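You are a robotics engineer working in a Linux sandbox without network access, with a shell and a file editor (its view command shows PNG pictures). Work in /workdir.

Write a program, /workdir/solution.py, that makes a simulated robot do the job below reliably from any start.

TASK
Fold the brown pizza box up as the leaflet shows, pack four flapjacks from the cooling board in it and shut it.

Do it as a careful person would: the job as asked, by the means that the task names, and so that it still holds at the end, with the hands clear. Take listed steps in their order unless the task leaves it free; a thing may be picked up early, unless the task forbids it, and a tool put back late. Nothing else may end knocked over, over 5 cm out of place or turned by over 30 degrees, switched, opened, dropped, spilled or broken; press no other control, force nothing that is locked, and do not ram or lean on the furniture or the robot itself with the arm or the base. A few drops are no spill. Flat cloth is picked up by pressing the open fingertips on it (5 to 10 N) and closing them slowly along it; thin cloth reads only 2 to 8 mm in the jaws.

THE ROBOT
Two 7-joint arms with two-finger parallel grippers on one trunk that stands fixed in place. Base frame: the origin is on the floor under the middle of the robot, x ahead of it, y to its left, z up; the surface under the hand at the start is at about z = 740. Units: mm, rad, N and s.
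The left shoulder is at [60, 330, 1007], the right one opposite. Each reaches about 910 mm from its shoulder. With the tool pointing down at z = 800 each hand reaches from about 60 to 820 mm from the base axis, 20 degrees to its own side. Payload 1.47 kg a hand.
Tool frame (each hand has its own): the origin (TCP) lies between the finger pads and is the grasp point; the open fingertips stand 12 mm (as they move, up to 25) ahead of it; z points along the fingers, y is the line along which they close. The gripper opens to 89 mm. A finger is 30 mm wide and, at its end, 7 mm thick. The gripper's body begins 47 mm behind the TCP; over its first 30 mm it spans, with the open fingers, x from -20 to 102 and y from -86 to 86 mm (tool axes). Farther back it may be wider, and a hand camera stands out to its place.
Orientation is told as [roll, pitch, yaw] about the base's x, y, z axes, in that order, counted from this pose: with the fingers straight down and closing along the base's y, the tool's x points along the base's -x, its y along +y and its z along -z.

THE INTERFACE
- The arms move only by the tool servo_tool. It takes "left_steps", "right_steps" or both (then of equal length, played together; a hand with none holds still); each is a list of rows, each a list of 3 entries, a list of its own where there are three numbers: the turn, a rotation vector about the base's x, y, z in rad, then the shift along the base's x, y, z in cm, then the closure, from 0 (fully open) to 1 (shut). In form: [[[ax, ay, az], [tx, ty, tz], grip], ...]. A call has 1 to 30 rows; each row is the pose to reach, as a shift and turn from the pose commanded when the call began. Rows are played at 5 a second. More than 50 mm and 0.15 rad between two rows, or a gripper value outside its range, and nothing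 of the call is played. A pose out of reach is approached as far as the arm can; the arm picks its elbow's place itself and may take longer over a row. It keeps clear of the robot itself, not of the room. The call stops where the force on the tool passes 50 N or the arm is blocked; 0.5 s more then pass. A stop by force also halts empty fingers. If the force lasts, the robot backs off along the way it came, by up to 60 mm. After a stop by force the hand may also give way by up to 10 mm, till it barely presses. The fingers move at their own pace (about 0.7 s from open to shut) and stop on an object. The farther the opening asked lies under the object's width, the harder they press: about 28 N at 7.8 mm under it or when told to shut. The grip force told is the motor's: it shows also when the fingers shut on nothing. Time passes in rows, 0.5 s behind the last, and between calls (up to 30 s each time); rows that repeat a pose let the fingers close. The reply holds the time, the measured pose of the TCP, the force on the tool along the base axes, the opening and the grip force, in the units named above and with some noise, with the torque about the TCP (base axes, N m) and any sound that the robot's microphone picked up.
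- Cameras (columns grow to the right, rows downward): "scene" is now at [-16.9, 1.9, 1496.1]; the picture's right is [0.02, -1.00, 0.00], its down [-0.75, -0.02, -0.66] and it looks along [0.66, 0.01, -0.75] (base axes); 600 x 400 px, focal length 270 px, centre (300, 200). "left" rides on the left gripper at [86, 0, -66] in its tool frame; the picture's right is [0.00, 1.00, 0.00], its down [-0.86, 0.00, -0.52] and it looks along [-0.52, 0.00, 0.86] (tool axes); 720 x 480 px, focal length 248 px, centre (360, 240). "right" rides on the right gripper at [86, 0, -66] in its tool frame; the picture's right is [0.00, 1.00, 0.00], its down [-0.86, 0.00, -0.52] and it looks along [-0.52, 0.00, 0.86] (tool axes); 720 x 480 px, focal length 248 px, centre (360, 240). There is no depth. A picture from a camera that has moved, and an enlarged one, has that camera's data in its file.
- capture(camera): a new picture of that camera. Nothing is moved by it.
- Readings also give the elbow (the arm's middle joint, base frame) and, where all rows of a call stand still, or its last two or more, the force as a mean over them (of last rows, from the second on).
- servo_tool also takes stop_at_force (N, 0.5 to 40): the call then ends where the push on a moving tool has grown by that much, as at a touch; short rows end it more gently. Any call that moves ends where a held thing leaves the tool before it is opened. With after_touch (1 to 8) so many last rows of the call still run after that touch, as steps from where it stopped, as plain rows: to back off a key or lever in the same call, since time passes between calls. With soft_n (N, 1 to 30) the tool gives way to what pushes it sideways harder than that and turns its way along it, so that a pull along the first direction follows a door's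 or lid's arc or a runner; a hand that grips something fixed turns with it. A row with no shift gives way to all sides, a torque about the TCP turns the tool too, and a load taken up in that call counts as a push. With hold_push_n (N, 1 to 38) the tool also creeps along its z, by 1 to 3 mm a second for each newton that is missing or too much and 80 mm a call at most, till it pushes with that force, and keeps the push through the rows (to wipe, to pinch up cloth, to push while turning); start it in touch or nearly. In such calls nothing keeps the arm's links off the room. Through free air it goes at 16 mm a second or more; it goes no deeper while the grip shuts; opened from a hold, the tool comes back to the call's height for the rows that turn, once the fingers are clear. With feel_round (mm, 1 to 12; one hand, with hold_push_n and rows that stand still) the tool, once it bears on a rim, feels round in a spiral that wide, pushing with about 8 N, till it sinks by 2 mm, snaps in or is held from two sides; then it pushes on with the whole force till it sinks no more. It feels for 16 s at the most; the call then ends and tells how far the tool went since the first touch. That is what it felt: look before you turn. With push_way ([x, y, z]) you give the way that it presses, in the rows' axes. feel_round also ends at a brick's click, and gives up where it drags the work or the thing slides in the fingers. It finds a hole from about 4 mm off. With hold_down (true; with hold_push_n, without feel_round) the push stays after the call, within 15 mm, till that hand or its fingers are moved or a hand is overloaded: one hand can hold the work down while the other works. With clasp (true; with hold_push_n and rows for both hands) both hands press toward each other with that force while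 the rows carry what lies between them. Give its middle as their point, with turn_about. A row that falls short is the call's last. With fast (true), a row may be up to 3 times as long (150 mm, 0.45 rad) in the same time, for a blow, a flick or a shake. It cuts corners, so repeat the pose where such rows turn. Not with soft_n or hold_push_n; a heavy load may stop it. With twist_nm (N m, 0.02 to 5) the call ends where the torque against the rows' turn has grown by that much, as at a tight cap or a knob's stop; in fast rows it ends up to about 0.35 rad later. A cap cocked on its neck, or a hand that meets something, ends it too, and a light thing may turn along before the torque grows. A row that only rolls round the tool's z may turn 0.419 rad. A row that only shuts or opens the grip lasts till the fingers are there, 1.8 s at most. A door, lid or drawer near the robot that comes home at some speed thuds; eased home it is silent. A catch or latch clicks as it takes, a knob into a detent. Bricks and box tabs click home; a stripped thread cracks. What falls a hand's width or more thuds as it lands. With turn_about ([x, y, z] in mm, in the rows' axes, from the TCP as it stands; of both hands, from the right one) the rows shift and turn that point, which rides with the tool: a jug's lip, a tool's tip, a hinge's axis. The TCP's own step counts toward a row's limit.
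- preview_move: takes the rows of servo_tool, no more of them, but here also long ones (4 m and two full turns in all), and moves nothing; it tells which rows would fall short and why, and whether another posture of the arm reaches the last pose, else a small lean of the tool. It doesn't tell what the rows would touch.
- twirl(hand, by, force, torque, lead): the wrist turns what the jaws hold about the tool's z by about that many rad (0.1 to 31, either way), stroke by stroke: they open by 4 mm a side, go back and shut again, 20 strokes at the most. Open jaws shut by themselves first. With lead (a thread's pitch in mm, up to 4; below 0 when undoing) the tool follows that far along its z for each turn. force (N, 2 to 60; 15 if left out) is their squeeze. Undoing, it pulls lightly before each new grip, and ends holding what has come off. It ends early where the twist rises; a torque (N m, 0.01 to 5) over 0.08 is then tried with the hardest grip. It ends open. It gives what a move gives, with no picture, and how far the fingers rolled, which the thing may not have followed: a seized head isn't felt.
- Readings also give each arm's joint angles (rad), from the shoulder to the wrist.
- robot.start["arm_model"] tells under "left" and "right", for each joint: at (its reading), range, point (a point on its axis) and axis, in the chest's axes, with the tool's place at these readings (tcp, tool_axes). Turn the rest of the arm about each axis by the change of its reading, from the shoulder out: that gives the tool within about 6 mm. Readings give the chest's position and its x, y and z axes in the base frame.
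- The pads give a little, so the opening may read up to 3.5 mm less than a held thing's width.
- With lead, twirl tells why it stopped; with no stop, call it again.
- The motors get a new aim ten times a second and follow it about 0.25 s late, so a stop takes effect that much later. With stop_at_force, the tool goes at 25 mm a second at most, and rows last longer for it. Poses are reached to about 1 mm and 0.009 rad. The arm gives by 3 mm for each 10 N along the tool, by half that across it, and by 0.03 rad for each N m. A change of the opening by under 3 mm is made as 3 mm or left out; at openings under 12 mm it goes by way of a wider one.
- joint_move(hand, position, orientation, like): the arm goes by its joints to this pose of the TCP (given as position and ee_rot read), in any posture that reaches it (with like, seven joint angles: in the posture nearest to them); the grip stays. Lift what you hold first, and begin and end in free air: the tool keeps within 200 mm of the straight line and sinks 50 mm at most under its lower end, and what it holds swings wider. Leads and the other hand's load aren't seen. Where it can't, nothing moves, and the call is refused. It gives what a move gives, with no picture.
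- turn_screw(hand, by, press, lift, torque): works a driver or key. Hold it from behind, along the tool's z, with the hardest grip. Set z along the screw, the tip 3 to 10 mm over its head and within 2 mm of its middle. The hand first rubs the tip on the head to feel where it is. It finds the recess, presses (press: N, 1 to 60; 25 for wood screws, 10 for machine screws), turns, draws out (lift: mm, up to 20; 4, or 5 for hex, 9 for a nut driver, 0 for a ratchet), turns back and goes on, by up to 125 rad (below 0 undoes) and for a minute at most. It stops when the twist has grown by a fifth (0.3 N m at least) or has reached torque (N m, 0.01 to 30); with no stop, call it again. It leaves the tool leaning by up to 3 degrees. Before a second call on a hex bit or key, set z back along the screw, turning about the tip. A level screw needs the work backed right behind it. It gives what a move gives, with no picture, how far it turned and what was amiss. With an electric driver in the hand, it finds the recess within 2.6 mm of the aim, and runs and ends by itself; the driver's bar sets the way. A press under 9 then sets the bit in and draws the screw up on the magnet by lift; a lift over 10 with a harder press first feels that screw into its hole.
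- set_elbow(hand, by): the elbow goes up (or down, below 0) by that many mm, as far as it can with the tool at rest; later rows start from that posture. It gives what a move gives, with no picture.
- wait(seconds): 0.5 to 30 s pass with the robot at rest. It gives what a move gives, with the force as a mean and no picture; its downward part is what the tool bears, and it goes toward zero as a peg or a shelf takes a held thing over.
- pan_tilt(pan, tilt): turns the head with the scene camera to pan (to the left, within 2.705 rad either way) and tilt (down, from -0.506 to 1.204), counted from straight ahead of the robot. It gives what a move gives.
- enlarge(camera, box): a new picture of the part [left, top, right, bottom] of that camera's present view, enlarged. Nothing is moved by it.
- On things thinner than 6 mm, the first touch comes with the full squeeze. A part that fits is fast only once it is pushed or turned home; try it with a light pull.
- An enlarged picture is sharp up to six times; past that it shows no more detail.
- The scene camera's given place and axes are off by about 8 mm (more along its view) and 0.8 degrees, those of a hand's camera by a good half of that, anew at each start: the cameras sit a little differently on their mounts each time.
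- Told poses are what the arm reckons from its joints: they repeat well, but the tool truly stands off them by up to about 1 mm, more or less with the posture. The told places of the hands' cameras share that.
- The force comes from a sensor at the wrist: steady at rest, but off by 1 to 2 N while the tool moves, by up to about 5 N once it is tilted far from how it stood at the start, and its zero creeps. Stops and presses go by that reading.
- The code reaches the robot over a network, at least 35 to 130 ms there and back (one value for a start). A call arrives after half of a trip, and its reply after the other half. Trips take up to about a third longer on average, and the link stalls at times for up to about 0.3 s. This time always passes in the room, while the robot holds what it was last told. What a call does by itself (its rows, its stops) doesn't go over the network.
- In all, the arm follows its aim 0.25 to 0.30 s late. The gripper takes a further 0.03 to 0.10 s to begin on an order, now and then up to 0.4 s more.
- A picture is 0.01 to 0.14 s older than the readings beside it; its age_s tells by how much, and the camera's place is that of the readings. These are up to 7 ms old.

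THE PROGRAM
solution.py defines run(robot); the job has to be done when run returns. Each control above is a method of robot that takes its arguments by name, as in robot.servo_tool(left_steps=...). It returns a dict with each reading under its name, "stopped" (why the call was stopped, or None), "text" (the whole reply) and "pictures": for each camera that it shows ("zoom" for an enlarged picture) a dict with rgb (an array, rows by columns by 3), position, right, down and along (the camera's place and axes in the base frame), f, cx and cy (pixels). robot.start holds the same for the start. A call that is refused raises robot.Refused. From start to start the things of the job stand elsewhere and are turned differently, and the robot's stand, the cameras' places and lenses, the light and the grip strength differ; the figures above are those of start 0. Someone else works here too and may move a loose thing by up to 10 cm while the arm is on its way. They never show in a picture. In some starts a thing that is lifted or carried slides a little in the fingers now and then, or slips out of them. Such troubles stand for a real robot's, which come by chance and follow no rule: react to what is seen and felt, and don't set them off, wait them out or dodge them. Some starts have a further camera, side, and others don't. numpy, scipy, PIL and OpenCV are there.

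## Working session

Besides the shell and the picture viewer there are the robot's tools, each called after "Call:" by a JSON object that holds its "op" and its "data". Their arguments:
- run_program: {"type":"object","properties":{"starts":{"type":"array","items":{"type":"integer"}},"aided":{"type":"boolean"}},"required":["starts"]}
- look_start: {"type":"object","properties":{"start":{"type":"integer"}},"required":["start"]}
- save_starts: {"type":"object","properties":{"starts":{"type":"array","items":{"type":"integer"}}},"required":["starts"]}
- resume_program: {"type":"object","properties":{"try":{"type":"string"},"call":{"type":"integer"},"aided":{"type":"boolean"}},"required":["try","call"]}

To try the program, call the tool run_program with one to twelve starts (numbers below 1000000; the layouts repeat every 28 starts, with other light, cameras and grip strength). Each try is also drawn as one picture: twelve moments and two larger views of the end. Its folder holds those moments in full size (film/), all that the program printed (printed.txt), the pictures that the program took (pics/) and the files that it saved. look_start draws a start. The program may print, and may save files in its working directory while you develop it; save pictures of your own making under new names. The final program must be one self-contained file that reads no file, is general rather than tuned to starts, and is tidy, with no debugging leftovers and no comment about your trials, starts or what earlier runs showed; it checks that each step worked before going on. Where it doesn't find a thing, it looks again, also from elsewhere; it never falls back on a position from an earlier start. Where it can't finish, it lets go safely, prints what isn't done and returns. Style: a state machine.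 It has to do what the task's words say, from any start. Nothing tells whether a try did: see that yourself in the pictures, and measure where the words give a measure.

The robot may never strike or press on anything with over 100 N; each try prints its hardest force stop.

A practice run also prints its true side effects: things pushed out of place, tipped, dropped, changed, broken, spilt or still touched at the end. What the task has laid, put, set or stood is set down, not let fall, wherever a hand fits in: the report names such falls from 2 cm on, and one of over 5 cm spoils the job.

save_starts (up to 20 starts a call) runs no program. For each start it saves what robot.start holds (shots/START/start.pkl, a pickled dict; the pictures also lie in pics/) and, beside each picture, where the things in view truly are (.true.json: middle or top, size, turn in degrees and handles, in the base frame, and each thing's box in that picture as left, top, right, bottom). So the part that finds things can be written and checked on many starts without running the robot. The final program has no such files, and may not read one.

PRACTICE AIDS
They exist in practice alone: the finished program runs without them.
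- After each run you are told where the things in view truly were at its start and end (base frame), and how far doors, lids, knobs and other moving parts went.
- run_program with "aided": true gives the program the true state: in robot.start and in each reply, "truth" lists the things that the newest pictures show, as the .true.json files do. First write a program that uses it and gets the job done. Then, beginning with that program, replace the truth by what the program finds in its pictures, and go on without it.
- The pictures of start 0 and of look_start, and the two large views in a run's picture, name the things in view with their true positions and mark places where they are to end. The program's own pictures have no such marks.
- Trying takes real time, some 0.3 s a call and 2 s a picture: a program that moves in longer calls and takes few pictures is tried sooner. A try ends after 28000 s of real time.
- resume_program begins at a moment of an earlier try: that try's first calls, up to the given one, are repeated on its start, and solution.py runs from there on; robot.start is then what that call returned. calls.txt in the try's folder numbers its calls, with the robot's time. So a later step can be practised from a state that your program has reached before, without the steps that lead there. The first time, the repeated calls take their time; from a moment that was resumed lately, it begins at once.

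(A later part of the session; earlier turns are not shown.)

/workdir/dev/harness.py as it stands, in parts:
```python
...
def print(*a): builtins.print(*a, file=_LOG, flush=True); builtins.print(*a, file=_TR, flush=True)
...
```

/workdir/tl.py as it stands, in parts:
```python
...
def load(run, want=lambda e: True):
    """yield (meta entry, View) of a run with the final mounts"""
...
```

```bash
cd /workdir && sed -n '/== fold_front/,$p' runs/070_start7/log.txt | cut -c1-260 | head -24; echo; grep -B3 -A1 "^While" runs/070_start3/log.txt | cut -c1-230;  grep -B2 "^While" runs/070_start{17,26}/log.txt | cut -d/ -f2- | cut -c1-200
```

```text
== fold_front 152 t=249
#154 t=253 fold_front:locate (495 -225 184.1) err (-2.6 0.2 0.1) tilt 0
#161 raise_front front wall 31/30.0
   ! 165 staged/fold_front/roll_front stopped in row 17 (left hand): the held thing left the tool; the commanded pose is now the measured one
   ! 173 fold_front/latch/press heard: click, click
   ! 182 staged/fold_front/hover right hand out of reach, approached as far as the arm can: row 2 (row 2: the arm would meet the other arm; short by 10.0 mm and 0.035 rad)
While rolling the front wall over: the right hand does not get there.
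== recover 183 t=315
#194 t=338 recover:review (499 -225 184.2) err (1.3 -1.6 0.2) tilt 0 nbear 92/89
== fold_front: 195 t=341
#199 t=348 hold_down:locate (497 -223 184.4) err (-0.8 -0.0 0.4) tilt 0 nbear 92/89
#203 t=353 fold_front:locate (497 -223 184.1) err (-1.0 0.1 0.1) tilt 0 nbear 92/89
   ! 221 staged/fold_front/hover right hand out of reach, approached as far as the arm can: row 3 (row 3: the arm would meet the other arm; short by 24.0 mm and 0.105 rad)
While rolling the front wall over: the right hand does not get there.
== recover: 222 t=392
   ! 223 recover/clear_hands/let_go left hand out of reach, approached as far as the arm can: row 1 (row 1: the arm would meet the other arm; short by 13.0 mm and 0.0 rad)
While drawing the left hand back: the left hand does not get there.
#233 t=413 recover:review (500 -225 184.4) err (1.1 -1.3 0.4) tilt 0 nbear 92/89
== fold_front:: 234 t=416
#238 t=423 hold_down:locate (497 -224 184.4) err (-1.8 0.2 0.4) tilt 0 nbear 92/89
#242 t=429 fold_front:locate (497 -223 184.3) err (-1.5 0.5 0.3) tilt 0 nbear 92/89
   ! 248 staged/fold_front/latch right hand out of reach, approached as far as the arm can: row 7 (row 7: the arm would meet the robot's body; short by 7.0 mm and 0.07 rad)
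While rolling the front wall over: the right hand does not get there.
== recover:: 249 t=448

#69 t=104 hold_down:locate (516 -82 177.1) err (-0.1 -1.6 0.1) tilt 0 ffear -15/-12 fbear -15/-12
#73 t=109 fold_sides:locate (516 -81 176.9) err (0.5 -1.1 -0.1) tilt 0 ffear -15/-12 fbear -15/-12
#87 check near side 43/12.8
While folding the sides up: the near side stands at only 43 degrees.
== recover 88 t=141
--
#158 t=287 fold_front:locate (521 -70 180.6) err (2.2 0.2 0.6) tilt 0 nside 83/86
#165 raise_front front wall 33/30.7
#185 t=342 fold_front:locate (521 -70 180.6) err (-1.8 3.2 -0.4) tilt 0 iwall 90/69 wtop 90/40 fwall 90/52 ffear 90/85 nfear 90/86 fside 90/87
While rolling the front wall over: the box is not where it was.
== recover: 186 t=343
--
#206 t=383 fold_front:locate (526 -66 180.9) err (2.6 6.6 -0.1) tilt 0 fside 90/87 iwall 92/69 wtop 27/40 ffear 90/85 nfear 90/86 fwall 59/52
   ! 209 staged/fold_front/roll_front stopped in row 19 (left hand): the held thing left the tool; the commanded pose is now the measured one
#226 t=424 fold_front:locate (526 -66 180.9) err (-0.4 3.6 -0.1) tilt 0 iwall 90/69 wtop 90/41 fwall 90/52 ffear 90/85 nfear 90/87 fside 90/87
While rolling the front wall over: the box is not where it was.
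== recover:: 227 t=425
--
  #410 jacks (1 0 1) (7 2 4) of 4
#418 t=774   leg to 180 [ 70 123]/[ 67 122] (506 -55 180.1) err (-2.0 -1.5 0.1) tilt 0 wtop 90/82 iwall 90/97 bwall 45/39
   ! 424 staged/pack/put left hand out of reach, approached as far as the arm can: row 3 (row 3: the arm is stretched; short by 11.0 mm and 0.0 rad)
While packing the four flapjacks: the left hand does not get there.
== recover::: 425 t=787
070_start17/log.txt-#99 t=109   leg to 85 [ 55 180]/[ 97 164] (591 -149 81.2) err (-1.0 -0.7 -0.8) tilt 0
070_start17/log.txt-#102 t=111 slide:locate (591 -149 81.2) err (-1.0 -0.7 -0.8) tilt 0
070_start17/log.txt:While folding the sides up: the box is not where it was.
--
070_start17/log.txt-#393 t=580 hold_lid:locate (556 -59 179.9) err (0.8 0.0 -0.1) tilt 11 bwall 0/10 iwall 90/95
070_start17/log.txt-#406 check flap 0/0.0
070_start17/log.txt:While folding the lid's wings and flap: the flap stands at only 0 degrees.
--
070_start26/log.txt-#89 t=124 fold_sides:locate (507 -178 182.4) err (-0.9 -0.8 0.4) tilt 0
070_start26/log.txt-#103 check near side 45/6.1
070_start26/log.txt:While folding the sides up: the near side stands at only 45 degrees.
```

```bash
cd /workdir && tr() { awk -v a=$2 -v b=$3 '$1+0>=a && $1+0<=b' runs/070_start$1/trace.txt | sed 's/staged\///; s/ \+/ /g' | cut -c1-${4:-190}; }; tr 18 292 307 110; tr 1 295 303 110; python3 -c "
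import json
for r,ns in (('18',(296,303)),('1',(299,306))):
  for e in json.load(open(f'runs/070_start{r}/meta.json')):
    if e['n'] in ns: print(e['n'],[(t['name'][:4],t['centre'],t['yaw']) for t in e['truth'] if t['name'] in ('flapjack','cooling board')])
"
```

```text
 292 t=522 pack/pick/approach L* [-222.1 -324.8 96.7] w58.1 g0 F [-0.3 -0.4 0.1] R [184.9 421.6 297.1] w88.7 g
 293 t=523 pack/pick/approach L* [-222.1 -324.9 96. ] w58.1 g0 F [-0.1 -0.4 0.1] R [184.9 421.7 297.1] w88.7 g
 295 t=524 pack/pick/approach L* [-221. -323.6 45.2] w58.1 g0 F [-0.2 -0.3 0.2] R [184.9 421.7 297.1] w88.7 g0
 297 t=527 pack/pick/approach L* [-221.4 -324.5 29.4] w58.1 g0 F [-0.1 -0.5 0.9] R [185. 421.8 297.1] w88.7 g0
 298 t=528 pack/pick/approach L* [-221.6 -324.8 59.8] w58.1 g0 F [-0.5 -0.6 -0.4] R [184.9 421.8 297.1] w88.7 
 299 t=530 pack/pick/approach L* [-221.1 -324.8 96. ] w58.1 g0 F [-0.3 -0.4 0.1] R [184.9 421.8 297.1] w88.7 g
 300 t=530 pack/pick/approach L* [-221.1 -324.6 95.8] w58.1 g0 F [-0.4 -0.3 0.1] R [184.9 421.7 297.1] w88.7 g
 302 t=532 pack/pick/approach L* [-219.7 -324.2 44.9] w58.1 g0 F [-0.1 -0.7 0.3] R [184.9 421.8 297. ] w88.7 g
 304 t=535 pack/pick/approach L* [-220.6 -325. 29.3] w58.1 g0 F [ 0.1 -0. 0.6] R [184.9 421.7 297.1] w88.7 g0 
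 305 t=536 pack/pick/approach L* [-221. -324.7 60.7] w58.1 g0 F [-0.3 -0.2 0.2] R [184.9 421.8 297.1] w88.7 g0
 306 t=537 pack/pick/approach L* [-221.2 -324.5 97. ] w58.1 g0 F [-0.2 -0.3 0. ] R [184.9 421.8 297.1] w88.7 g
 307 t=538 pack/pick/approach L* [-221.1 -324.2 96. ] w58.1 g0 F [-0.2 -0.4 0.1] R [184.9 421.7 297.1] w88.7 g
 295 t=549 pack/pick/approach L* [-183.4 -51.6 96.4] w57.6 g0 F [-0.2 -0.6 -0.2] R [185.7 419.7 297.7] w88.9 g
 296 t=550 pack/pick/approach L* [-183.5 -51.5 96. ] w57.6 g0 F [-0.2 -0.4 -0.4] R [185.6 419.7 297.7] w88.9 g
 298 t=552 pack/pick/approach L* [-181.4 -51.8 46.3] w57.6 g0 F [-0.6 -0.5 0.2] R [185.7 419.8 297.7] w88.9 g0
 300 t=556 pack/pick/approach L* [-181.9 -51.1 21.1] w57.6 g0 F [-0.1 -0.5 0. ] R [185.7 419.8 297.7] w88.9 g0
 301 t=557 pack/pick/approach L* [-182. -52. 50.9] w57.6 g0 F [-0.6 -0.9 -0.9] R [185.7 419.8 297.7] w88.9 g0 
 302 t=558 pack/pick/approach L* [-182. -51.6 97.6] w57.6 g0 F [-0.4 -0.6 -0.5] R [185.7 419.8 297.7] w88.9 g0
 303 t=559 pack/pick/approach L* [-182. -51.7 97.4] w57.6 g0 F [-0.5 -0.5 -0.3] R [185.7 419.8 297.7] w88.9 g0
296 [('flap', [773.0, 277.0, 759.0], -121.0), ('flap', [724.0, 301.0, 759.0], -114.0), ('flap', [590.0, 377.0, 759.0], -117.0), ('flap', [669.0, 360.0, 759.0], -124.0), ('cool', [696.0, 330.0, 745.0], -120.0)]
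303 [('flap', [773.0, 277.0, 759.0], -121.0), ('flap', [724.0, 301.0, 759.0], -114.0), ('flap', [590.0, 377.0, 759.0], -117.0), ('flap', [669.0, 360.0, 759.0], -124.0), ('cool', [696.0, 330.0, 745.0], -120.0)]
299 [('flap', [776.0, 216.0, 759.0], 172.0), ('flap', [731.0, 2.0, 759.0], 167.0), ('flap', [747.0, 65.0, 759.0], 175.0), ('flap', [785.0, 136.0, 759.0], 165.0), ('cool', [766.0, 101.0, 745.0], 169.0)]
306 [('flap', [776.0, 216.0, 759.0], 172.0), ('flap', [731.0, 2.0, 759.0], 167.0), ('flap', [747.0, 65.0, 759.0], 175.0), ('flap', [785.0, 136.0, 759.0], 165.0), ('cool', [766.0, 101.0, 745.0], 169.0)]
```

```bash
cd /workdir && tr() { awk -v a=$2 -v b=$3 '$1+0>=a && $1+0<=b' runs/070_start$1/trace.txt | sed 's/staged\///; s/ \+/ /g' | cut -c1-${4:-190}; }; echo side3; tr 3 74 81; echo side26;  tr 26 90 97; echo flap17; tr 17 394 401; echo roll3; tr 3 166 183;  echo roll-ok; tr 24 130 160 | grep -E "roll|latch"
```

```text
side3
 74 t=112 fold_sides/fold_up/feel_table L [-13.8 -49.5 9.6] w54.8 g12 F [ 2.3 -0.8 35.8] R* [92.3 34.9 7.8] w88.8 g0 F [-0.3 -0. -0.8]
 75 t=113 fold_sides/fold_up/feel_table L [-13.8 -49.5 9.6] w54.8 g13 F [ 2.5 -1. 35.9] R* [93.2 34.5 0.5] w88.8 g0 F [ 0.1 -0.2 0.4]
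 76 t=115 fold_sides/fold_up/lean_on_edge L [-15.1 -50. 9.6] w54.8 g12 F [ 1.2 -0. 35. ] R* [82.6 36.5 0. ] w89.6 g2 F [11.5 1.8 0.4]
 77 t=118 fold_sides/fold_up L [-17. -50.9 9.2] w55.2 g12 F [-0.4 -1. 35.8] R* [71.1 36.7 24.7] w89.2 g1 F [12.5 4. 2.5]
 78 t=120 fold_sides/fold_up L [-17.1 -50.9 9.1] w55.2 g12 F [-0.3 -1.3 36.1] R* [91.1 35.4 2.4] w88.8 g0 F [-0.4 -0. -0.2]
 79 t=122 fold_sides/fold_up L [-17.1 -50.8 9. ] w55.2 g12 F [-0.4 -1.3 36.6] R* [61.2 35.4 42.7] w88.8 g0 F [-0.4 -0.1 -0.4]
 80 t=126 fold_sides/fold_up L [-17. -50.8 9.1] w55.2 g12 F [-0.4 -1. 36.5] R* [ 3.5 35.4 21.5] w88.8 g0 F [ 0. -0.2 -0.1]
 81 t=127 fold_sides/fold_up L [-17. -50.8 9. ] w55.2 g12 F [-0.5 -1.1 36.4] R* [ 3.5 35.4 21.6] w88.8 g0 F [ 0.1 -0.2 -0.1]
side26
 90 t=126 fold_sides/fold_up/feel_table L [-13.9 -49.3 8.2] w53.6 g11 F [ 2.8 -0.7 36.6] R* [94. 34.6 7.3] w88.8 g0 F [-0.2 0.4 0.3]
 91 t=127 fold_sides/fold_up/feel_table L [-13.9 -49.3 8.2] w53.6 g11 F [ 2.6 -0.8 36.3] R* [94.1 34.2 2.2] w88.8 g0 F [-0.5 0.2 0.4]
 92 t=130 fold_sides/fold_up/lean_on_edge L [-14.9 -49.6 8.3] w53.2 g11 F [ 1.1 -0.2 35.3] R* [81.4 35.6 1.6] w89.2 g0 F [11.3 2.8 1.2]
 93 t=132 fold_sides/fold_up L [-16.1 -50. 7.9] w54.0 g12 F [ 1.4 -1.7 36.6] R* [63.6 35.2 28.5] w88.8 g0 F [-0.4 0.2 0.3]
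 94 t=134 fold_sides/fold_up L [-16.1 -50. 7.9] w54.0 g12 F [ 1.3 -1.4 36.4] R* [90.3 35.2 4.5] w88.8 g0 F [-0.6 0.1 0.4]
 95 t=136 fold_sides/fold_up L [-16.1 -49.9 7.9] w54.0 g12 F [ 1.2 -1.7 36.5] R* [60.4 35.4 45. ] w88.8 g0 F [-0.4 0.4 0.3]
 96 t=140 fold_sides/fold_up L [-16.1 -49.9 7.9] w54.0 g12 F [ 1.3 -1.5 36.5] R* [ 3.1 35.3 23.5] w88.8 g0 F [-0.6 0.3 0.5]
 97 t=141 fold_sides/fold_up L [-16.1 -49.9 7.9] w54.0 g12 F [ 1.2 -1.6 36.6] R* [ 4.2 35.1 23.3] w88.8 g0 F [-0.4 0.1 0.6]
flap17
 394 t=584 fold_lid_flaps/fold_up/feel_table L [ 17.6 173. 8.6] w0.0 g22 F [ 1.5 -3. 36.9] R* [-26.4 271.4 11.5] w88.8 g0 F [-0.4 0.5 0.5]
 395 t=585 fold_lid_flaps/fold_up/feel_table L [ 17.6 173. 8.6] w0.0 g22 F [ 1.4 -2.6 36.4] R* [-25.8 270.6 2.4] w88.8 g0 F [ 0.1 -0.3 1.8]
 396 t=588 fold_lid_flaps/fold_up/lean_on_edge L [ 17.6 173. 8.6] w0.0 g22 F [ 1.6 -2.8 36.6] R* [-26.7 253. 6.6] w88.8 g0 F [-0.1 0.2 0.3]
 397 t=590 fold_lid_flaps/fold_up L [ 17.6 173.1 8.6] w0.0 g22 F [ 1.4 -3. 36.3] R* [-26.3 242.1 22.9] w88.8 g0 F [-0.1 0.5 0.4]
 398 t=592 fold_lid_flaps/fold_up L [ 17.6 173.1 8.6] w0.0 g22 F [ 1.6 -2.9 36.6] R* [-26.4 269. 5.8] w88.8 g0 F [-0.4 0.1 0.4]
 399 t=594 fold_lid_flaps/fold_up L [ 17.6 173.1 8.6] w0.0 g22 F [ 1.3 -2.6 35.9] R* [-26.6 242.7 39.9] w88.8 g0 F [-0.5 0.4 0. ]
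 400 t=597 fold_lid_flaps/fold_up L [ 17.6 173.1 8.6] w0.0 g22 F [ 1.5 -2.9 36.5] R* [-26.9 231.5 31.3] w44.8 g0 F [-0.1 0.4 0.1]
 401 t=598 fold_lid_flaps/fold_up L [ 17.6 173.1 8.6] w0.0 g22 F [ 1.6 -2.9 36.2] R* [-24.8 231.3 29. ] w44.8 g0 F [-0.4 0.3 0.3]
roll3
 166 t=303 fold_front/roll_front L* [ -0.4 -158.2 23.8] w0.0 g22 F [ 0.1 0.1 -0.5] R [ 2.4 31.3 10.3] w52.8 g8 F [ 1.8 0.6 28.9]
 167 t=306 fold_front/roll_front L* [ -0.9 -83.9 79.4] w0.0 g22 F [ 0.6 -1.5 -0.4] R [ 2.3 31.2 10.2] w52.8 g8 F [ 2.3 0.5 28.9]
 168 t=309 fold_front/roll_front L* [ -0.5 -72.3 55.5] w45.2 g2 F [ 1.3 -3.9 3.2] R [ 2.2 31.2 10.2] w52.8 g9 F [ 1.9 1. 28.3]
 169 t=315 fold_front/roll_front L* [ -1. -64.5 29.3] w32.0 g22 F [ 6.4 -2.7 20.3] R [ 2.2 31.2 10.1] w52.8 g9 F [ 1.7 1. 29.4]
 170 t=317 fold_front/roll_front L* [ -1.1 -72.5 17.2] w9.2 g28 F [-0.1 -0.6 2.5] R [ 2.1 31.2 10.2] w52.8 g8 F [ 2.1 -0.2 30.2]
 171 t=319 fold_front/latch/lift_off L [ -1.5 -72. 17.1] w9.2 g28 F [ 0.9 -0.9 6.4] R* [ 6.7 35. 64.6] w56.0 g0 F [-0.1 -0.1 -0.3]
 172 t=322 fold_front/latch L [ -1.7 -72.2 16.9] w9.2 g28 F [ 0.8 -0.3 4.5] R* [ 65.6 -73.1 62.7] w0.0 g22 F [-0.7 0.1 -0.2]
 173 t=324 fold_front/latch/press L [ -1.4 -72.7 16.9] w9.2 g28 F [-0.4 -0.1 4.1] R* [ 65.3 -73.9 55.6] w0.0 g22 F [2. 0.8 9.1]
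 174 t=326 fold_front/latch/press L [ -1.8 -73.1 17.2] w9.2 g28 F [-2.3 0.1 2.7] R* [ 65.1 -74.8 55.5] w0.0 g22 F [ 5.5 3.1 21.2]
 175 t=328 fold_front/latch/press L [ -2.1 -73.5 17. ] w9.2 g28 F [-3.8 -0.3 2.4] R* [ 64.7 -75.3 55.4] w0.0 g21 F [ 7. 4.9 31.6]
 176 t=330 fold_front/latch L* [ -1.6 -73.6 16.9] w14.4 g1 F [ 0.2 1.6 -1. ] R [ 64.4 -77.1 54.4] w0.0 g21 F [ 6.1 2.3 32.5]
 177 t=331 fold_front/latch L* [ -2.3 -73.8 16.4] w18.4 g0 F [-0. -0.3 -0.5] R [ 64. -77.2 54.4] w0.0 g22 F [ 6.4 3.2 33.1]
 178 t=332 fold_front/latch L* [ -1.8 -73.8 17. ] w22.4 g0 F [ 0.1 -0.1 -0.4] R [ 63.3 -77.2 54.5] w0.0 g22 F [ 5.7 2.9 32.4]
 179 t=334 fold_front/latch L* [ -2. -73.7 16.8] w26.4 g0 F [-0.3 -0.4 -0.5] R [ 63.1 -77. 54.5] w0.0 g22 F [ 4. 2.4 31.5]
 180 t=335 fold_front/latch L* [ -2.6 -73.7 17.3] w30.4 g0 F [ 0.1 -0.4 -0.6] R [ 62.8 -77. 54.5] w0.0 g22 F [ 3.5 2.1 31.4]
 181 t=336 fold_front/latch/lift_off L [ -2.8 -74. 17.8] w30.8 g0 F [-0.2 0.3 0.4] R* [ 63.4 -75. 88.9] w0.0 g22 F [-0.6 0.1 -0.6]
 182 t=338 fold_front/latch L [ -2.6 -74.2 16.7] w30.8 g1 F [-0.4 -1. -0.6] R* [ 70.8 59.9 119.2] w88.8 g0 F [-0.4 -0.1 -0.7]
 183 t=340 fold_front/latch/lift_off L* [ -2. -74.3 85.7] w35.6 g0 F [-0.2 -0.5 -0.7] R [ 70.1 59.9 120. ] w88.8 g0 F [-0.4 -0.3 -0.2]
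roll-ok
 130 t=237 fold_front/roll_front L* [ 0.3 -158.6 23.7] w0.0 g23 F [ 1.3 -1.6 0.1] R [ 0.2 30.3 10. ] w52.8 g8 F [ 3.5 -0.2 30.7]
 131 t=240 fold_front/roll_front L* [ 0. -84.4 79.2] w0.0 g23 F [ 0.8 -2.8 0.2] R [ 0.2 30.3 10. ] w52.8 g8 F [ 3.5 -0.4 30.3]
 132 t=243 fold_front/roll_front L* [ 0.3 -71.6 56.2] w45.6 g1 F [ 1.9 -5. 3.3] R [ 0.2 30.3 10. ] w52.8 g8 F [ 3.4 0.1 30.1]
 133 t=248 fold_front/roll_front L* [ 0.6 -60.9 28.8] w35.6 g0 F [-0.3 -0.3 3.1] R [ 0.2 30.4 9.9] w52.8 g8 F [ 3.6 -0.2 30.1]
 134 t=250 fold_front/roll_front L* [ -0.3 -68.2 17. ] w23.2 g14 F [2.1 0.5 5.4] R [ 0.2 30.4 9.9] w52.8 g8 F [ 3.5 -0.1 30. ]
 135 t=252 fold_front/roll_front L* [ -0.3 -71.7 17.3] w14.4 g26 F [ 0.2 -0.3 7. ] R [ 0.2 30.3 9.9] w52.8 g8 F [ 3.5 -0.2 29.9]
 136 t=254 fold_front/roll_front L* [ -0.2 -73.9 17.6] w9.2 g23 F [-0. 1.9 -4. ] R [ 0.2 30.3 9.9] w52.8 g8 F [ 3.4 -0.1 30.3]
 137 t=256 fold_front/latch/lift_off L [ -1.2 -74.3 19.5] w9.2 g22 F [ 0.3 -0.5 0.1] R* [ 4.6 33.8 65.8] w56.0 g0 F [1.7 0.2 0. ]
 138 t=259 fold_front/latch L [ -1.1 -74.4 19.4] w9.2 g22 F [ 0.1 -0.7 0. ] R* [ 66.4 -72.6 62.3] w0.0 g23 F [0.9 1.1 0.9]
 139 t=260 fold_front/latch/press L [ -1.9 -74.8 18.1] w9.2 g22 F [-2. -2. -3.8] R* [ 66.2 -73.3 54.7] w0.0 g22 F [3.2 1.9 8.9]
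 140 t=262 fold_front/latch/press L [ -2.1 -75.1 17.8] w9.2 g22 F [-3.3 -1.6 -4.7] R* [ 65.8 -73.6 53.8] w0.0 g22 F [ 7.1 5. 22.2]
 141 t=264 fold_front/latch/press L [ -2.3 -75.5 17.5] w9.6 g22 F [-4. -2.6 -4.6] R* [ 65.4 -74.1 53.4] w0.0 g23 F [ 8. 6.7 31. ]
 142 t=266 fold_front/latch L* [ -0.4 -73.7 20. ] w14.8 g1 F [-0.8 -1.9 0.8] R [ 65.1 -75.1 52. ] w0.0 g22 F [ 7.1 5.1 30.3]
 143 t=267 fold_front/latch L* [ 0. -73.9 20.4] w29.6 g0 F [ 0.1 -0.5 0.5] R [ 65. -76.2 51.9] w0.0 g22 F [ 7. 3.8 31.4]
 144 t=269 fold_front/latch/lift_off L [ -0.4 -74. 20.1] w29.6 g0 F [ 0. -0.6 0.5] R* [ 65.6 -74.7 86.9] w0.0 g23 F [0.8 1. 0.8]
 145 t=270 fold_front/latch L [ -0.5 -73.8 20.1] w29.6 g0 F [ 0.1 -0.6 0.4] R* [ 70.6 60.2 119.2] w88.8 g0 F [0.8 0.6 0.5]
 146 t=272 fold_front/latch/lift_off L* [ -1.4 -74.8 88.6] w35.6 g0 F [ 0.2 -0.7 0.3] R [ 70.3 59.9 119.6] w88.8 g0 F [0.7 0.8 0.6]
```

```bash
cd /workdir; wc -l src/*; cat src/a_geom.py src/c_arms.py
```

```text
  165 src/a_geom.py
  357 src/b_vision.py
  219 src/c_arms.py
  142 src/d_plans.py
  684 src/e_job.py
 1567 total
"""Fold a flat pizza box up, pack four flapjacks in it and shut it.

Lengths are in mm, forces in N and angles in degrees unless a name says otherwise.
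The box frame has its origin on the table under the middle of the base and y toward the lid.
The box is worked on with its lid to the robot's right, so that its +x side is the near one.
"""
import itertools
import math
import re
from collections import Counter, namedtuple
from enum import Enum

import cv2
import numpy as np
from scipy.optimize import least_squares
from scipy.spatial.transform import Rotation

TABLE = 740.0
UP = np.array([0.0, 0.0, 1.0])


class Trouble(Exception):
    """A step did not go as it should."""


# ---------------------------------------------------------------- geometry

def vec(*values):
    return np.array(values, float)


def sin(angle):
    return math.sin(math.radians(angle))


def cos(angle):
    return math.cos(math.radians(angle))


def heading(direction):
    return math.degrees(math.atan2(direction[1], direction[0]))


def way(angle):
    return vec(cos(angle), sin(angle), 0)


def wrap(angle, period=360):
    return (angle + period / 2) % period - period / 2


def from_rotvec(rotvec):
    return Rotation.from_rotvec(rotvec).as_matrix()


def to_rotvec(matrix):
    return Rotation.from_matrix(matrix).as_rotvec()


def about(axis, angle):
    return from_rotvec(np.asarray(axis, float) * math.radians(angle))


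# ---------------------------------------------------------------- the things

CARD = 3.0
SIDES = {'far': -1, 'near': 1}
EARS = [f'{which} {end} ear' for end in ('back', 'front') for which in SIDES]
NEAR, BACK, FAR, FRONT = 0, 90, 180, -90        # headings in the box frame
FLAPJACK = vec(52, 42, 18)
BOARD_HEIGHT = 10.0

Panel = namedtuple('Panel', 'parent crease out length outline')


def strip(half_a, y_a, half_b, y_b):
    return [(-half_a, y_a), (half_a, y_a), (half_b, y_b), (-half_b, y_b)]


def blank_panels():
    """The panels of the flat blank, parents first: a point of each crease and the way out from it."""
    panels = {
        'base': (None, (0, 76.5), (0, -1), 153, strip(81.5, -76.5, 81.5, 76.5)),
        'front wall': ('base', (0, -76.5), (0, -1), 48.1, strip(82, -76.5, 82, -124.6)),
        'wall top': ('front wall', (0, -124.6), (0, -1), 6.9, strip(79, -124.6, 79, -131.5)),
        'inner wall': ('wall top', (0, -131.5), (0, -1), 46, strip(79, -131.5, 76, -177.5)),
        'back wall': (None, (0, 76.5), (0, 1), 48.1, strip(82, 76.5, 82, 124.6)),
        'lid': ('back wall', (0, 124.6), (0, 1), 143.1, strip(77.3, 124.6, 77.3, 267.7)),
        'flap': ('lid', (0, 267.7), (0, 1), 39.8, strip(72, 267.7, 60.7, 307.5)),
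    }
    for name, s in SIDES.items():
        def mirrored(*points):
            return [(s * x, y) for x, y in points]
        side = f'{name} side'
        panels[side] = ('base', (s * 81.5, 0), (s, 0), 48.5,
                        mirrored((81.5, -73.3), (130, -73.3), (130, 73.3), (81.5, 73.3)))
        panels[f'{name} front ear'] = (side, (0, -73.3), (0, -1), 60.2, mirrored(
            (84.5, -73.3), (127.7, -73.3), (127.7, -113.5), (117.7, -133.5), (84.5, -133.5)))
        panels[f'{name} back ear'] = (side, (0, 73.3), (0, 1), 55.4, mirrored(
            (84.5, 73.3), (127.7, 73.3), (127.7, 108.7), (117.7, 128.7), (84.5, 128.7)))
        panels[f'{name} wing'] = ('lid', (s * 77.3, 0), (s, 0), 39.7, mirrored(
            (77.3, 128.5), (93, 137), (106, 151), (117, 175), (117, 246), (77.3, 261)))
        panels[f'{name} tab'] = ('inner wall', (0, -177.5), (0, -1), 3,
                                 mirrored((28, -177.5), (61, -177.5), (59, -180.5), (30, -180.5)))
    return {name: Panel(parent, vec(*crease, CARD / 2), vec(*out, 0), length, vec(*outline))
            for name, (parent, crease, out, length, outline) in panels.items()}


PANELS = blank_panels()


def prism(outline, height):
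    return np.array([(x, y, z) for z in (0, height) for x, y in outline])


class Thing:
    """Something made of convex pieces that stands at x, y and yaw; `values` holds all that can vary."""

    def __init__(self, **values):
        self.values = values

    def changed(self, **values):
        return type(self)(**{**self.values, **values})

    def __getitem__(self, name):
        return self.values.get(name, 0.0)

    @property
    def axes(self):
        return about(UP, self['yaw'])

    def world(self, points):
        return np.asarray(points, float) @ self.axes.T + vec(self['x'], self['y'], TABLE + self['z'])

    def corners(self):
        return np.vstack(list(self.pieces().values()))

    def local(self, points):
        return (np.asarray(points, float) - self.world(vec(0, 0, 0))) @ self.axes


class Box(Thing):
    """The box. A panel's name gives the angle of its crease, 0 when flat; base and back wall count from the table."""

    def pieces(self):
        frames, pieces = {None: (self.axes, self.world(vec(0, 0, 0)))}, {}
        for name, panel in PANELS.items():
            axes, origin = frames[panel.parent]
            if self[name]:
                fold = about(np.cross(panel.out, UP), self[name])
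                axes, origin = axes @ fold, origin + axes @ (panel.crease - fold @ panel.crease)
            frames[name] = axes, origin
            pieces[name] = prism(panel.outline, CARD) @ axes.T + origin
        return pieces


class Flapjack(Thing):
    def pieces(self):
        x, y = FLAPJACK[:2] / 2
        return {'flapjack': self.world(prism(strip(x, -y, x, y), FLAPJACK[2]))}

    def distance(self, other):
        return math.hypot(other['x'] - self['x'], other['y'] - self['y'])


# ---------------------------------------------------------------- arms

OPEN = 88.8
FINGERS_DOWN = np.diag([-1.0, 1.0, -1.0])
NO_LEAN = np.zeros(3)
POSTURE = [-1.7, 1.2, 2.1, 2.1, -0.95, 1.9, 1.2]     # elbow out to the side, wrist in mid range


def swing(lean):
    return from_rotvec(np.radians(np.cross(UP, lean)))


class Pose(namedtuple('Pose', 'tcp facing lean width')):
    """A hand's pose: `facing` is the heading of its camera side, `lean` the way and angle that its body leans."""

    @classmethod
    def from_reading(cls, position, euler, width):
        axes = Rotation.from_euler('xyz', euler).as_matrix() @ FINGERS_DOWN
        body = -axes[:, 2]
        lean = way(heading(body)) * math.degrees(math.acos(min(body[2], 1)))
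        return cls(vec(*position), heading(swing(lean).T @ axes[:, 0]), lean, width)

    @property
    def axes(self):
        return swing(self.lean) @ about(UP, self.facing - 180) @ FINGERS_DOWN

    def tip(self, finger=None):
        """The point between the fingertips, or the end of the pad that lies in the direction `finger`."""
        axes = self.axes
        side = 0 if finger is None else np.sign(axes[:, 1] @ finger)
        length = np.interp(self.width, [0, 18, 44.8, 70, OPEN], [24.5, 25, 23.4, 18.7, 12.4])
        return self.tcp + axes @ vec(0, side * self.width / 2, length)

    def shifted(self, by):
        return self._replace(tcp=self.tcp + by)

    def opened(self, width):
        return self._replace(width=width)

    def tip_at(self, point, finger=None):
        return self.shifted(point - self.tip(finger))

    def rows_to(self, goal, step, turn):
        """Evenly spaced poses up to the goal. The facing never passes behind, where the wrist has its stop."""
        swept = math.hypot(goal.facing - self.facing, np.linalg.norm(goal.lean - self.lean))
        count = max(1, math.ceil(max(np.linalg.norm(goal.tcp - self.tcp) / step, swept / turn) - 1e-6))
        return [Pose(*[a + (b - a) * k / count for a, b in zip(self[:3], goal[:3])], goal.width)
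                for k in range(1, count + 1)]


class Hand:
    def __init__(self, arms, name, side):
        self.arms, self.name, self.side = arms, name, side
        self.camera = Camera(0.5, 4)
        self.shoulder = vec(60, 330 * side, 1007)
        self.parked = Pose(vec(370, 470 * side, 1050), 45 * side, NO_LEAN, OPEN)
        self.pose = self.aim = self.force = self.grip = None
        self.holding = self.loaded = False

    def read(self, reply):
        self.pose = Pose.from_reading(*[reply[f'{self.name}_{key}'] for key in ('position', 'ee_rot', 'width')])
        self.force, self.grip = vec(*reply[f'{self.name}_force']), reply[f'{self.name}_grip_force']

    def take_stock(self):
        """Count further moves from where the hand is now."""
        self.aim = self.pose.opened(self.aim.width)

    def go(self, *poses, **options):
        return self.arms.go({self: poses}, **options)

    def overstretch(self, pose):
        """By how much the pose lies beyond the arm's reach."""
        tool = pose.axes[:, 2]
        wrist = pose.tcp - 246.8 * tool - self.shoulder
        along = wrist @ tool
        return math.hypot(along, np.linalg.norm(wrist - along * tool) - 76) - 640

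    def within_reach(self, pose, finger=None):
        """The pose with as much more lean toward the shoulder as the arm needs to get its fingertips there."""
        home, tip = way(heading(self.shoulder - pose.tcp)), pose.tip(finger)
        for _ in range(45):
            if self.overstretch(pose) < 0:
                break
            pose = pose._replace(lean=pose.lean + home).tip_at(tip, finger)
        return pose

    def pointing(self, point, facing, lean=NO_LEAN, width=0.0, finger=None):
        """The pose with the fingertips, or the pad that lies in the direction `finger`, at this point."""
        return self.within_reach(Pose(np.zeros(3), wrap(facing), lean, width).tip_at(point, finger), finger)

    def at(self, box, point, facing, toward=0, lean=0, width=0.0, finger=None):
        """The same with the point and all headings given in the box frame."""
        yaw = box['yaw']
        return self.pointing(box.world(point), facing + yaw, lean * way(toward + yaw), width,
                             None if finger is None else way(finger + yaw))

    def above(self, pose, height):
        """The pose raised until the fingertips are at least this high over the table."""
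        return self.within_reach(pose.shifted(UP * max(0, TABLE + height - pose.tip()[2])))

    def via(self, pose, height):
        """A path to the pose that crosses at this height."""
        return [self.above(self.aim, height), self.above(pose, height), pose]

    def press(self, force, rows=6, shift=0.0):
        """Press down with this force and keep it up while the other hand works."""
        self.go(self.aim.shifted(shift), dwell=rows - 1, hold_push_n=force, hold_down=True, push_way=[0, 0, -1])

    def hold(self, force, pull=0.0):
        """Press down on what is just below, and ease the sideways push that comes with it."""
        for _ in range(3):
            self.press(force)
            if self.force[2] > 0.7 * force:
                self.press(force, 4, 0.6 * (self.force * vec(1, 1, 0) + pull))
                self.holding = True
                return
        raise Trouble(f'the {self.name} hand finds nothing to hold down')

    def grip_gently(self, span):
        """Shut on something soft of about this width, a millimetre further each time, until it is just held."""
        for width in span - 2.8 - np.arange(4):
            self.go(self.aim.opened(width + 6.8), dwell=2)
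            self.go(self.aim.opened(width), dwell=3)
            if self.grip > 2.5:
                self.loaded = True
                break
        return self.loaded

    def lift_off(self, height=45):
        width, self.holding = self.aim.width, False
        lifted = self.within_reach(self.aim._replace(tcp=self.pose.tcp + UP * height))
        self.go(lifted.opened(min(width + 6, OPEN) if width else 0), step=15, dwell=1)
        self.take_stock()

    def let_go(self):
        """Set down or release whatever the hand has, wherever it is, and draw back along the fingers."""
        self.take_stock()
        carries, self.loaded = self.loaded, False
        if self.holding:
            self.lift_off()
        if carries:
            self.go(self.aim.shifted(UP * (TABLE - self.aim.tip()[2])), step=2, stop_at_force=3)
        if carries or 3 < self.pose.width < 32:
            self.go(self.aim.opened(max(self.pose.width + 8, 32)), dwell=2)
        if self.aim.tip()[2] < TABLE + 110:
            self.go(self.within_reach(self.aim.shifted(-45 * self.aim.axes[:, 2])), step=15)

    def park(self):
        self.go(self.above(self.aim, 150), self.parked)


class Arms:
    """Plays paths of poses on the robot and keeps the newest readings."""

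    def __init__(self, robot):
        self.robot = robot
        self.left, self.right = self.hands = Hand(self, 'left', 1), Hand(self, 'right', -1)
        self.text = ''
        self.read(robot.start)
        for hand in self.hands:
            hand.aim = hand.pose

    def read(self, reply):
        self.text = reply['text']
        for hand in self.hands:
            hand.read(reply)

    def take_posture(self):
        for hand in self.hands:
            pose = hand.parked.opened(hand.aim.width)
            euler = Rotation.from_matrix(pose.axes @ FINGERS_DOWN).as_euler('xyz')
            self.read(self.robot.joint_move(hand=hand.name, position=pose.tcp.tolist(),
                                            orientation=euler.tolist(), like=POSTURE))
            hand.aim = pose

    def go(self, paths, step=45, turn=8, dwell=0, **options):
        """Move the hands through their poses, `step` mm and `turn` degrees a row at most.

        Returns whether a touch asked for with stop_at_force ended the move.
        """
        rows = {hand: [row for a, b in zip([hand.aim, *poses], poses) for row in a.rows_to(b, step, turn)]
                for hand, poses in paths.items()}
        count = max(map(len, rows.values())) + dwell
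        rows = {hand: path + path[-1:] * (count - len(path)) for hand, path in rows.items()}
        for first in range(0, count, 30):
            stopped = self.play({hand: path[first:first + 30] for hand, path in rows.items()}, options)
            if not stopped:
                continue
            if 'stop_at_force' in options and 'changed by' in stopped:
                return True
            if 'held thing left' not in stopped:
                raise Trouble(stopped.split(';')[0])
            if self.left.loaded:
                self.left.loaded = False
                raise Trouble('the flapjack has slipped out')
            first += int(re.search(r'row (\d+)', stopped)[1]) - 1
            return self.go({hand: path[first:] for hand, path in rows.items()}, step, turn, **options)
        return False

    def play(self, rows, options):
        steps = {f'{hand.name}_steps': [[to_rotvec(pose.axes @ hand.aim.axes.T).tolist(),
                                         ((pose.tcp - hand.aim.tcp) / 10).tolist(),
                                         float(np.clip(1 - pose.width / OPEN, 0, 1))] for pose in path]
                 for hand, path in rows.items()}
        reply = self.robot.servo_tool(**steps, **options)
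        self.read(reply)
        short = []
        for hand, path in rows.items():
            hand.aim = path[-1]
            if reply['stopped']:
                hand.take_stock()
            elif 'hold_push_n' in options:
                hand.aim = hand.aim._replace(tcp=hand.pose.tcp)
            elif f'{hand.name} hand out of reach' in self.text and np.linalg.norm(hand.pose.tcp - hand.aim.tcp) > 8:
                hand.take_stock()
                short.append(hand.name)
        if short:
            raise Trouble(f'the {short[0]} hand does not get there')
        return reply['stopped']
```

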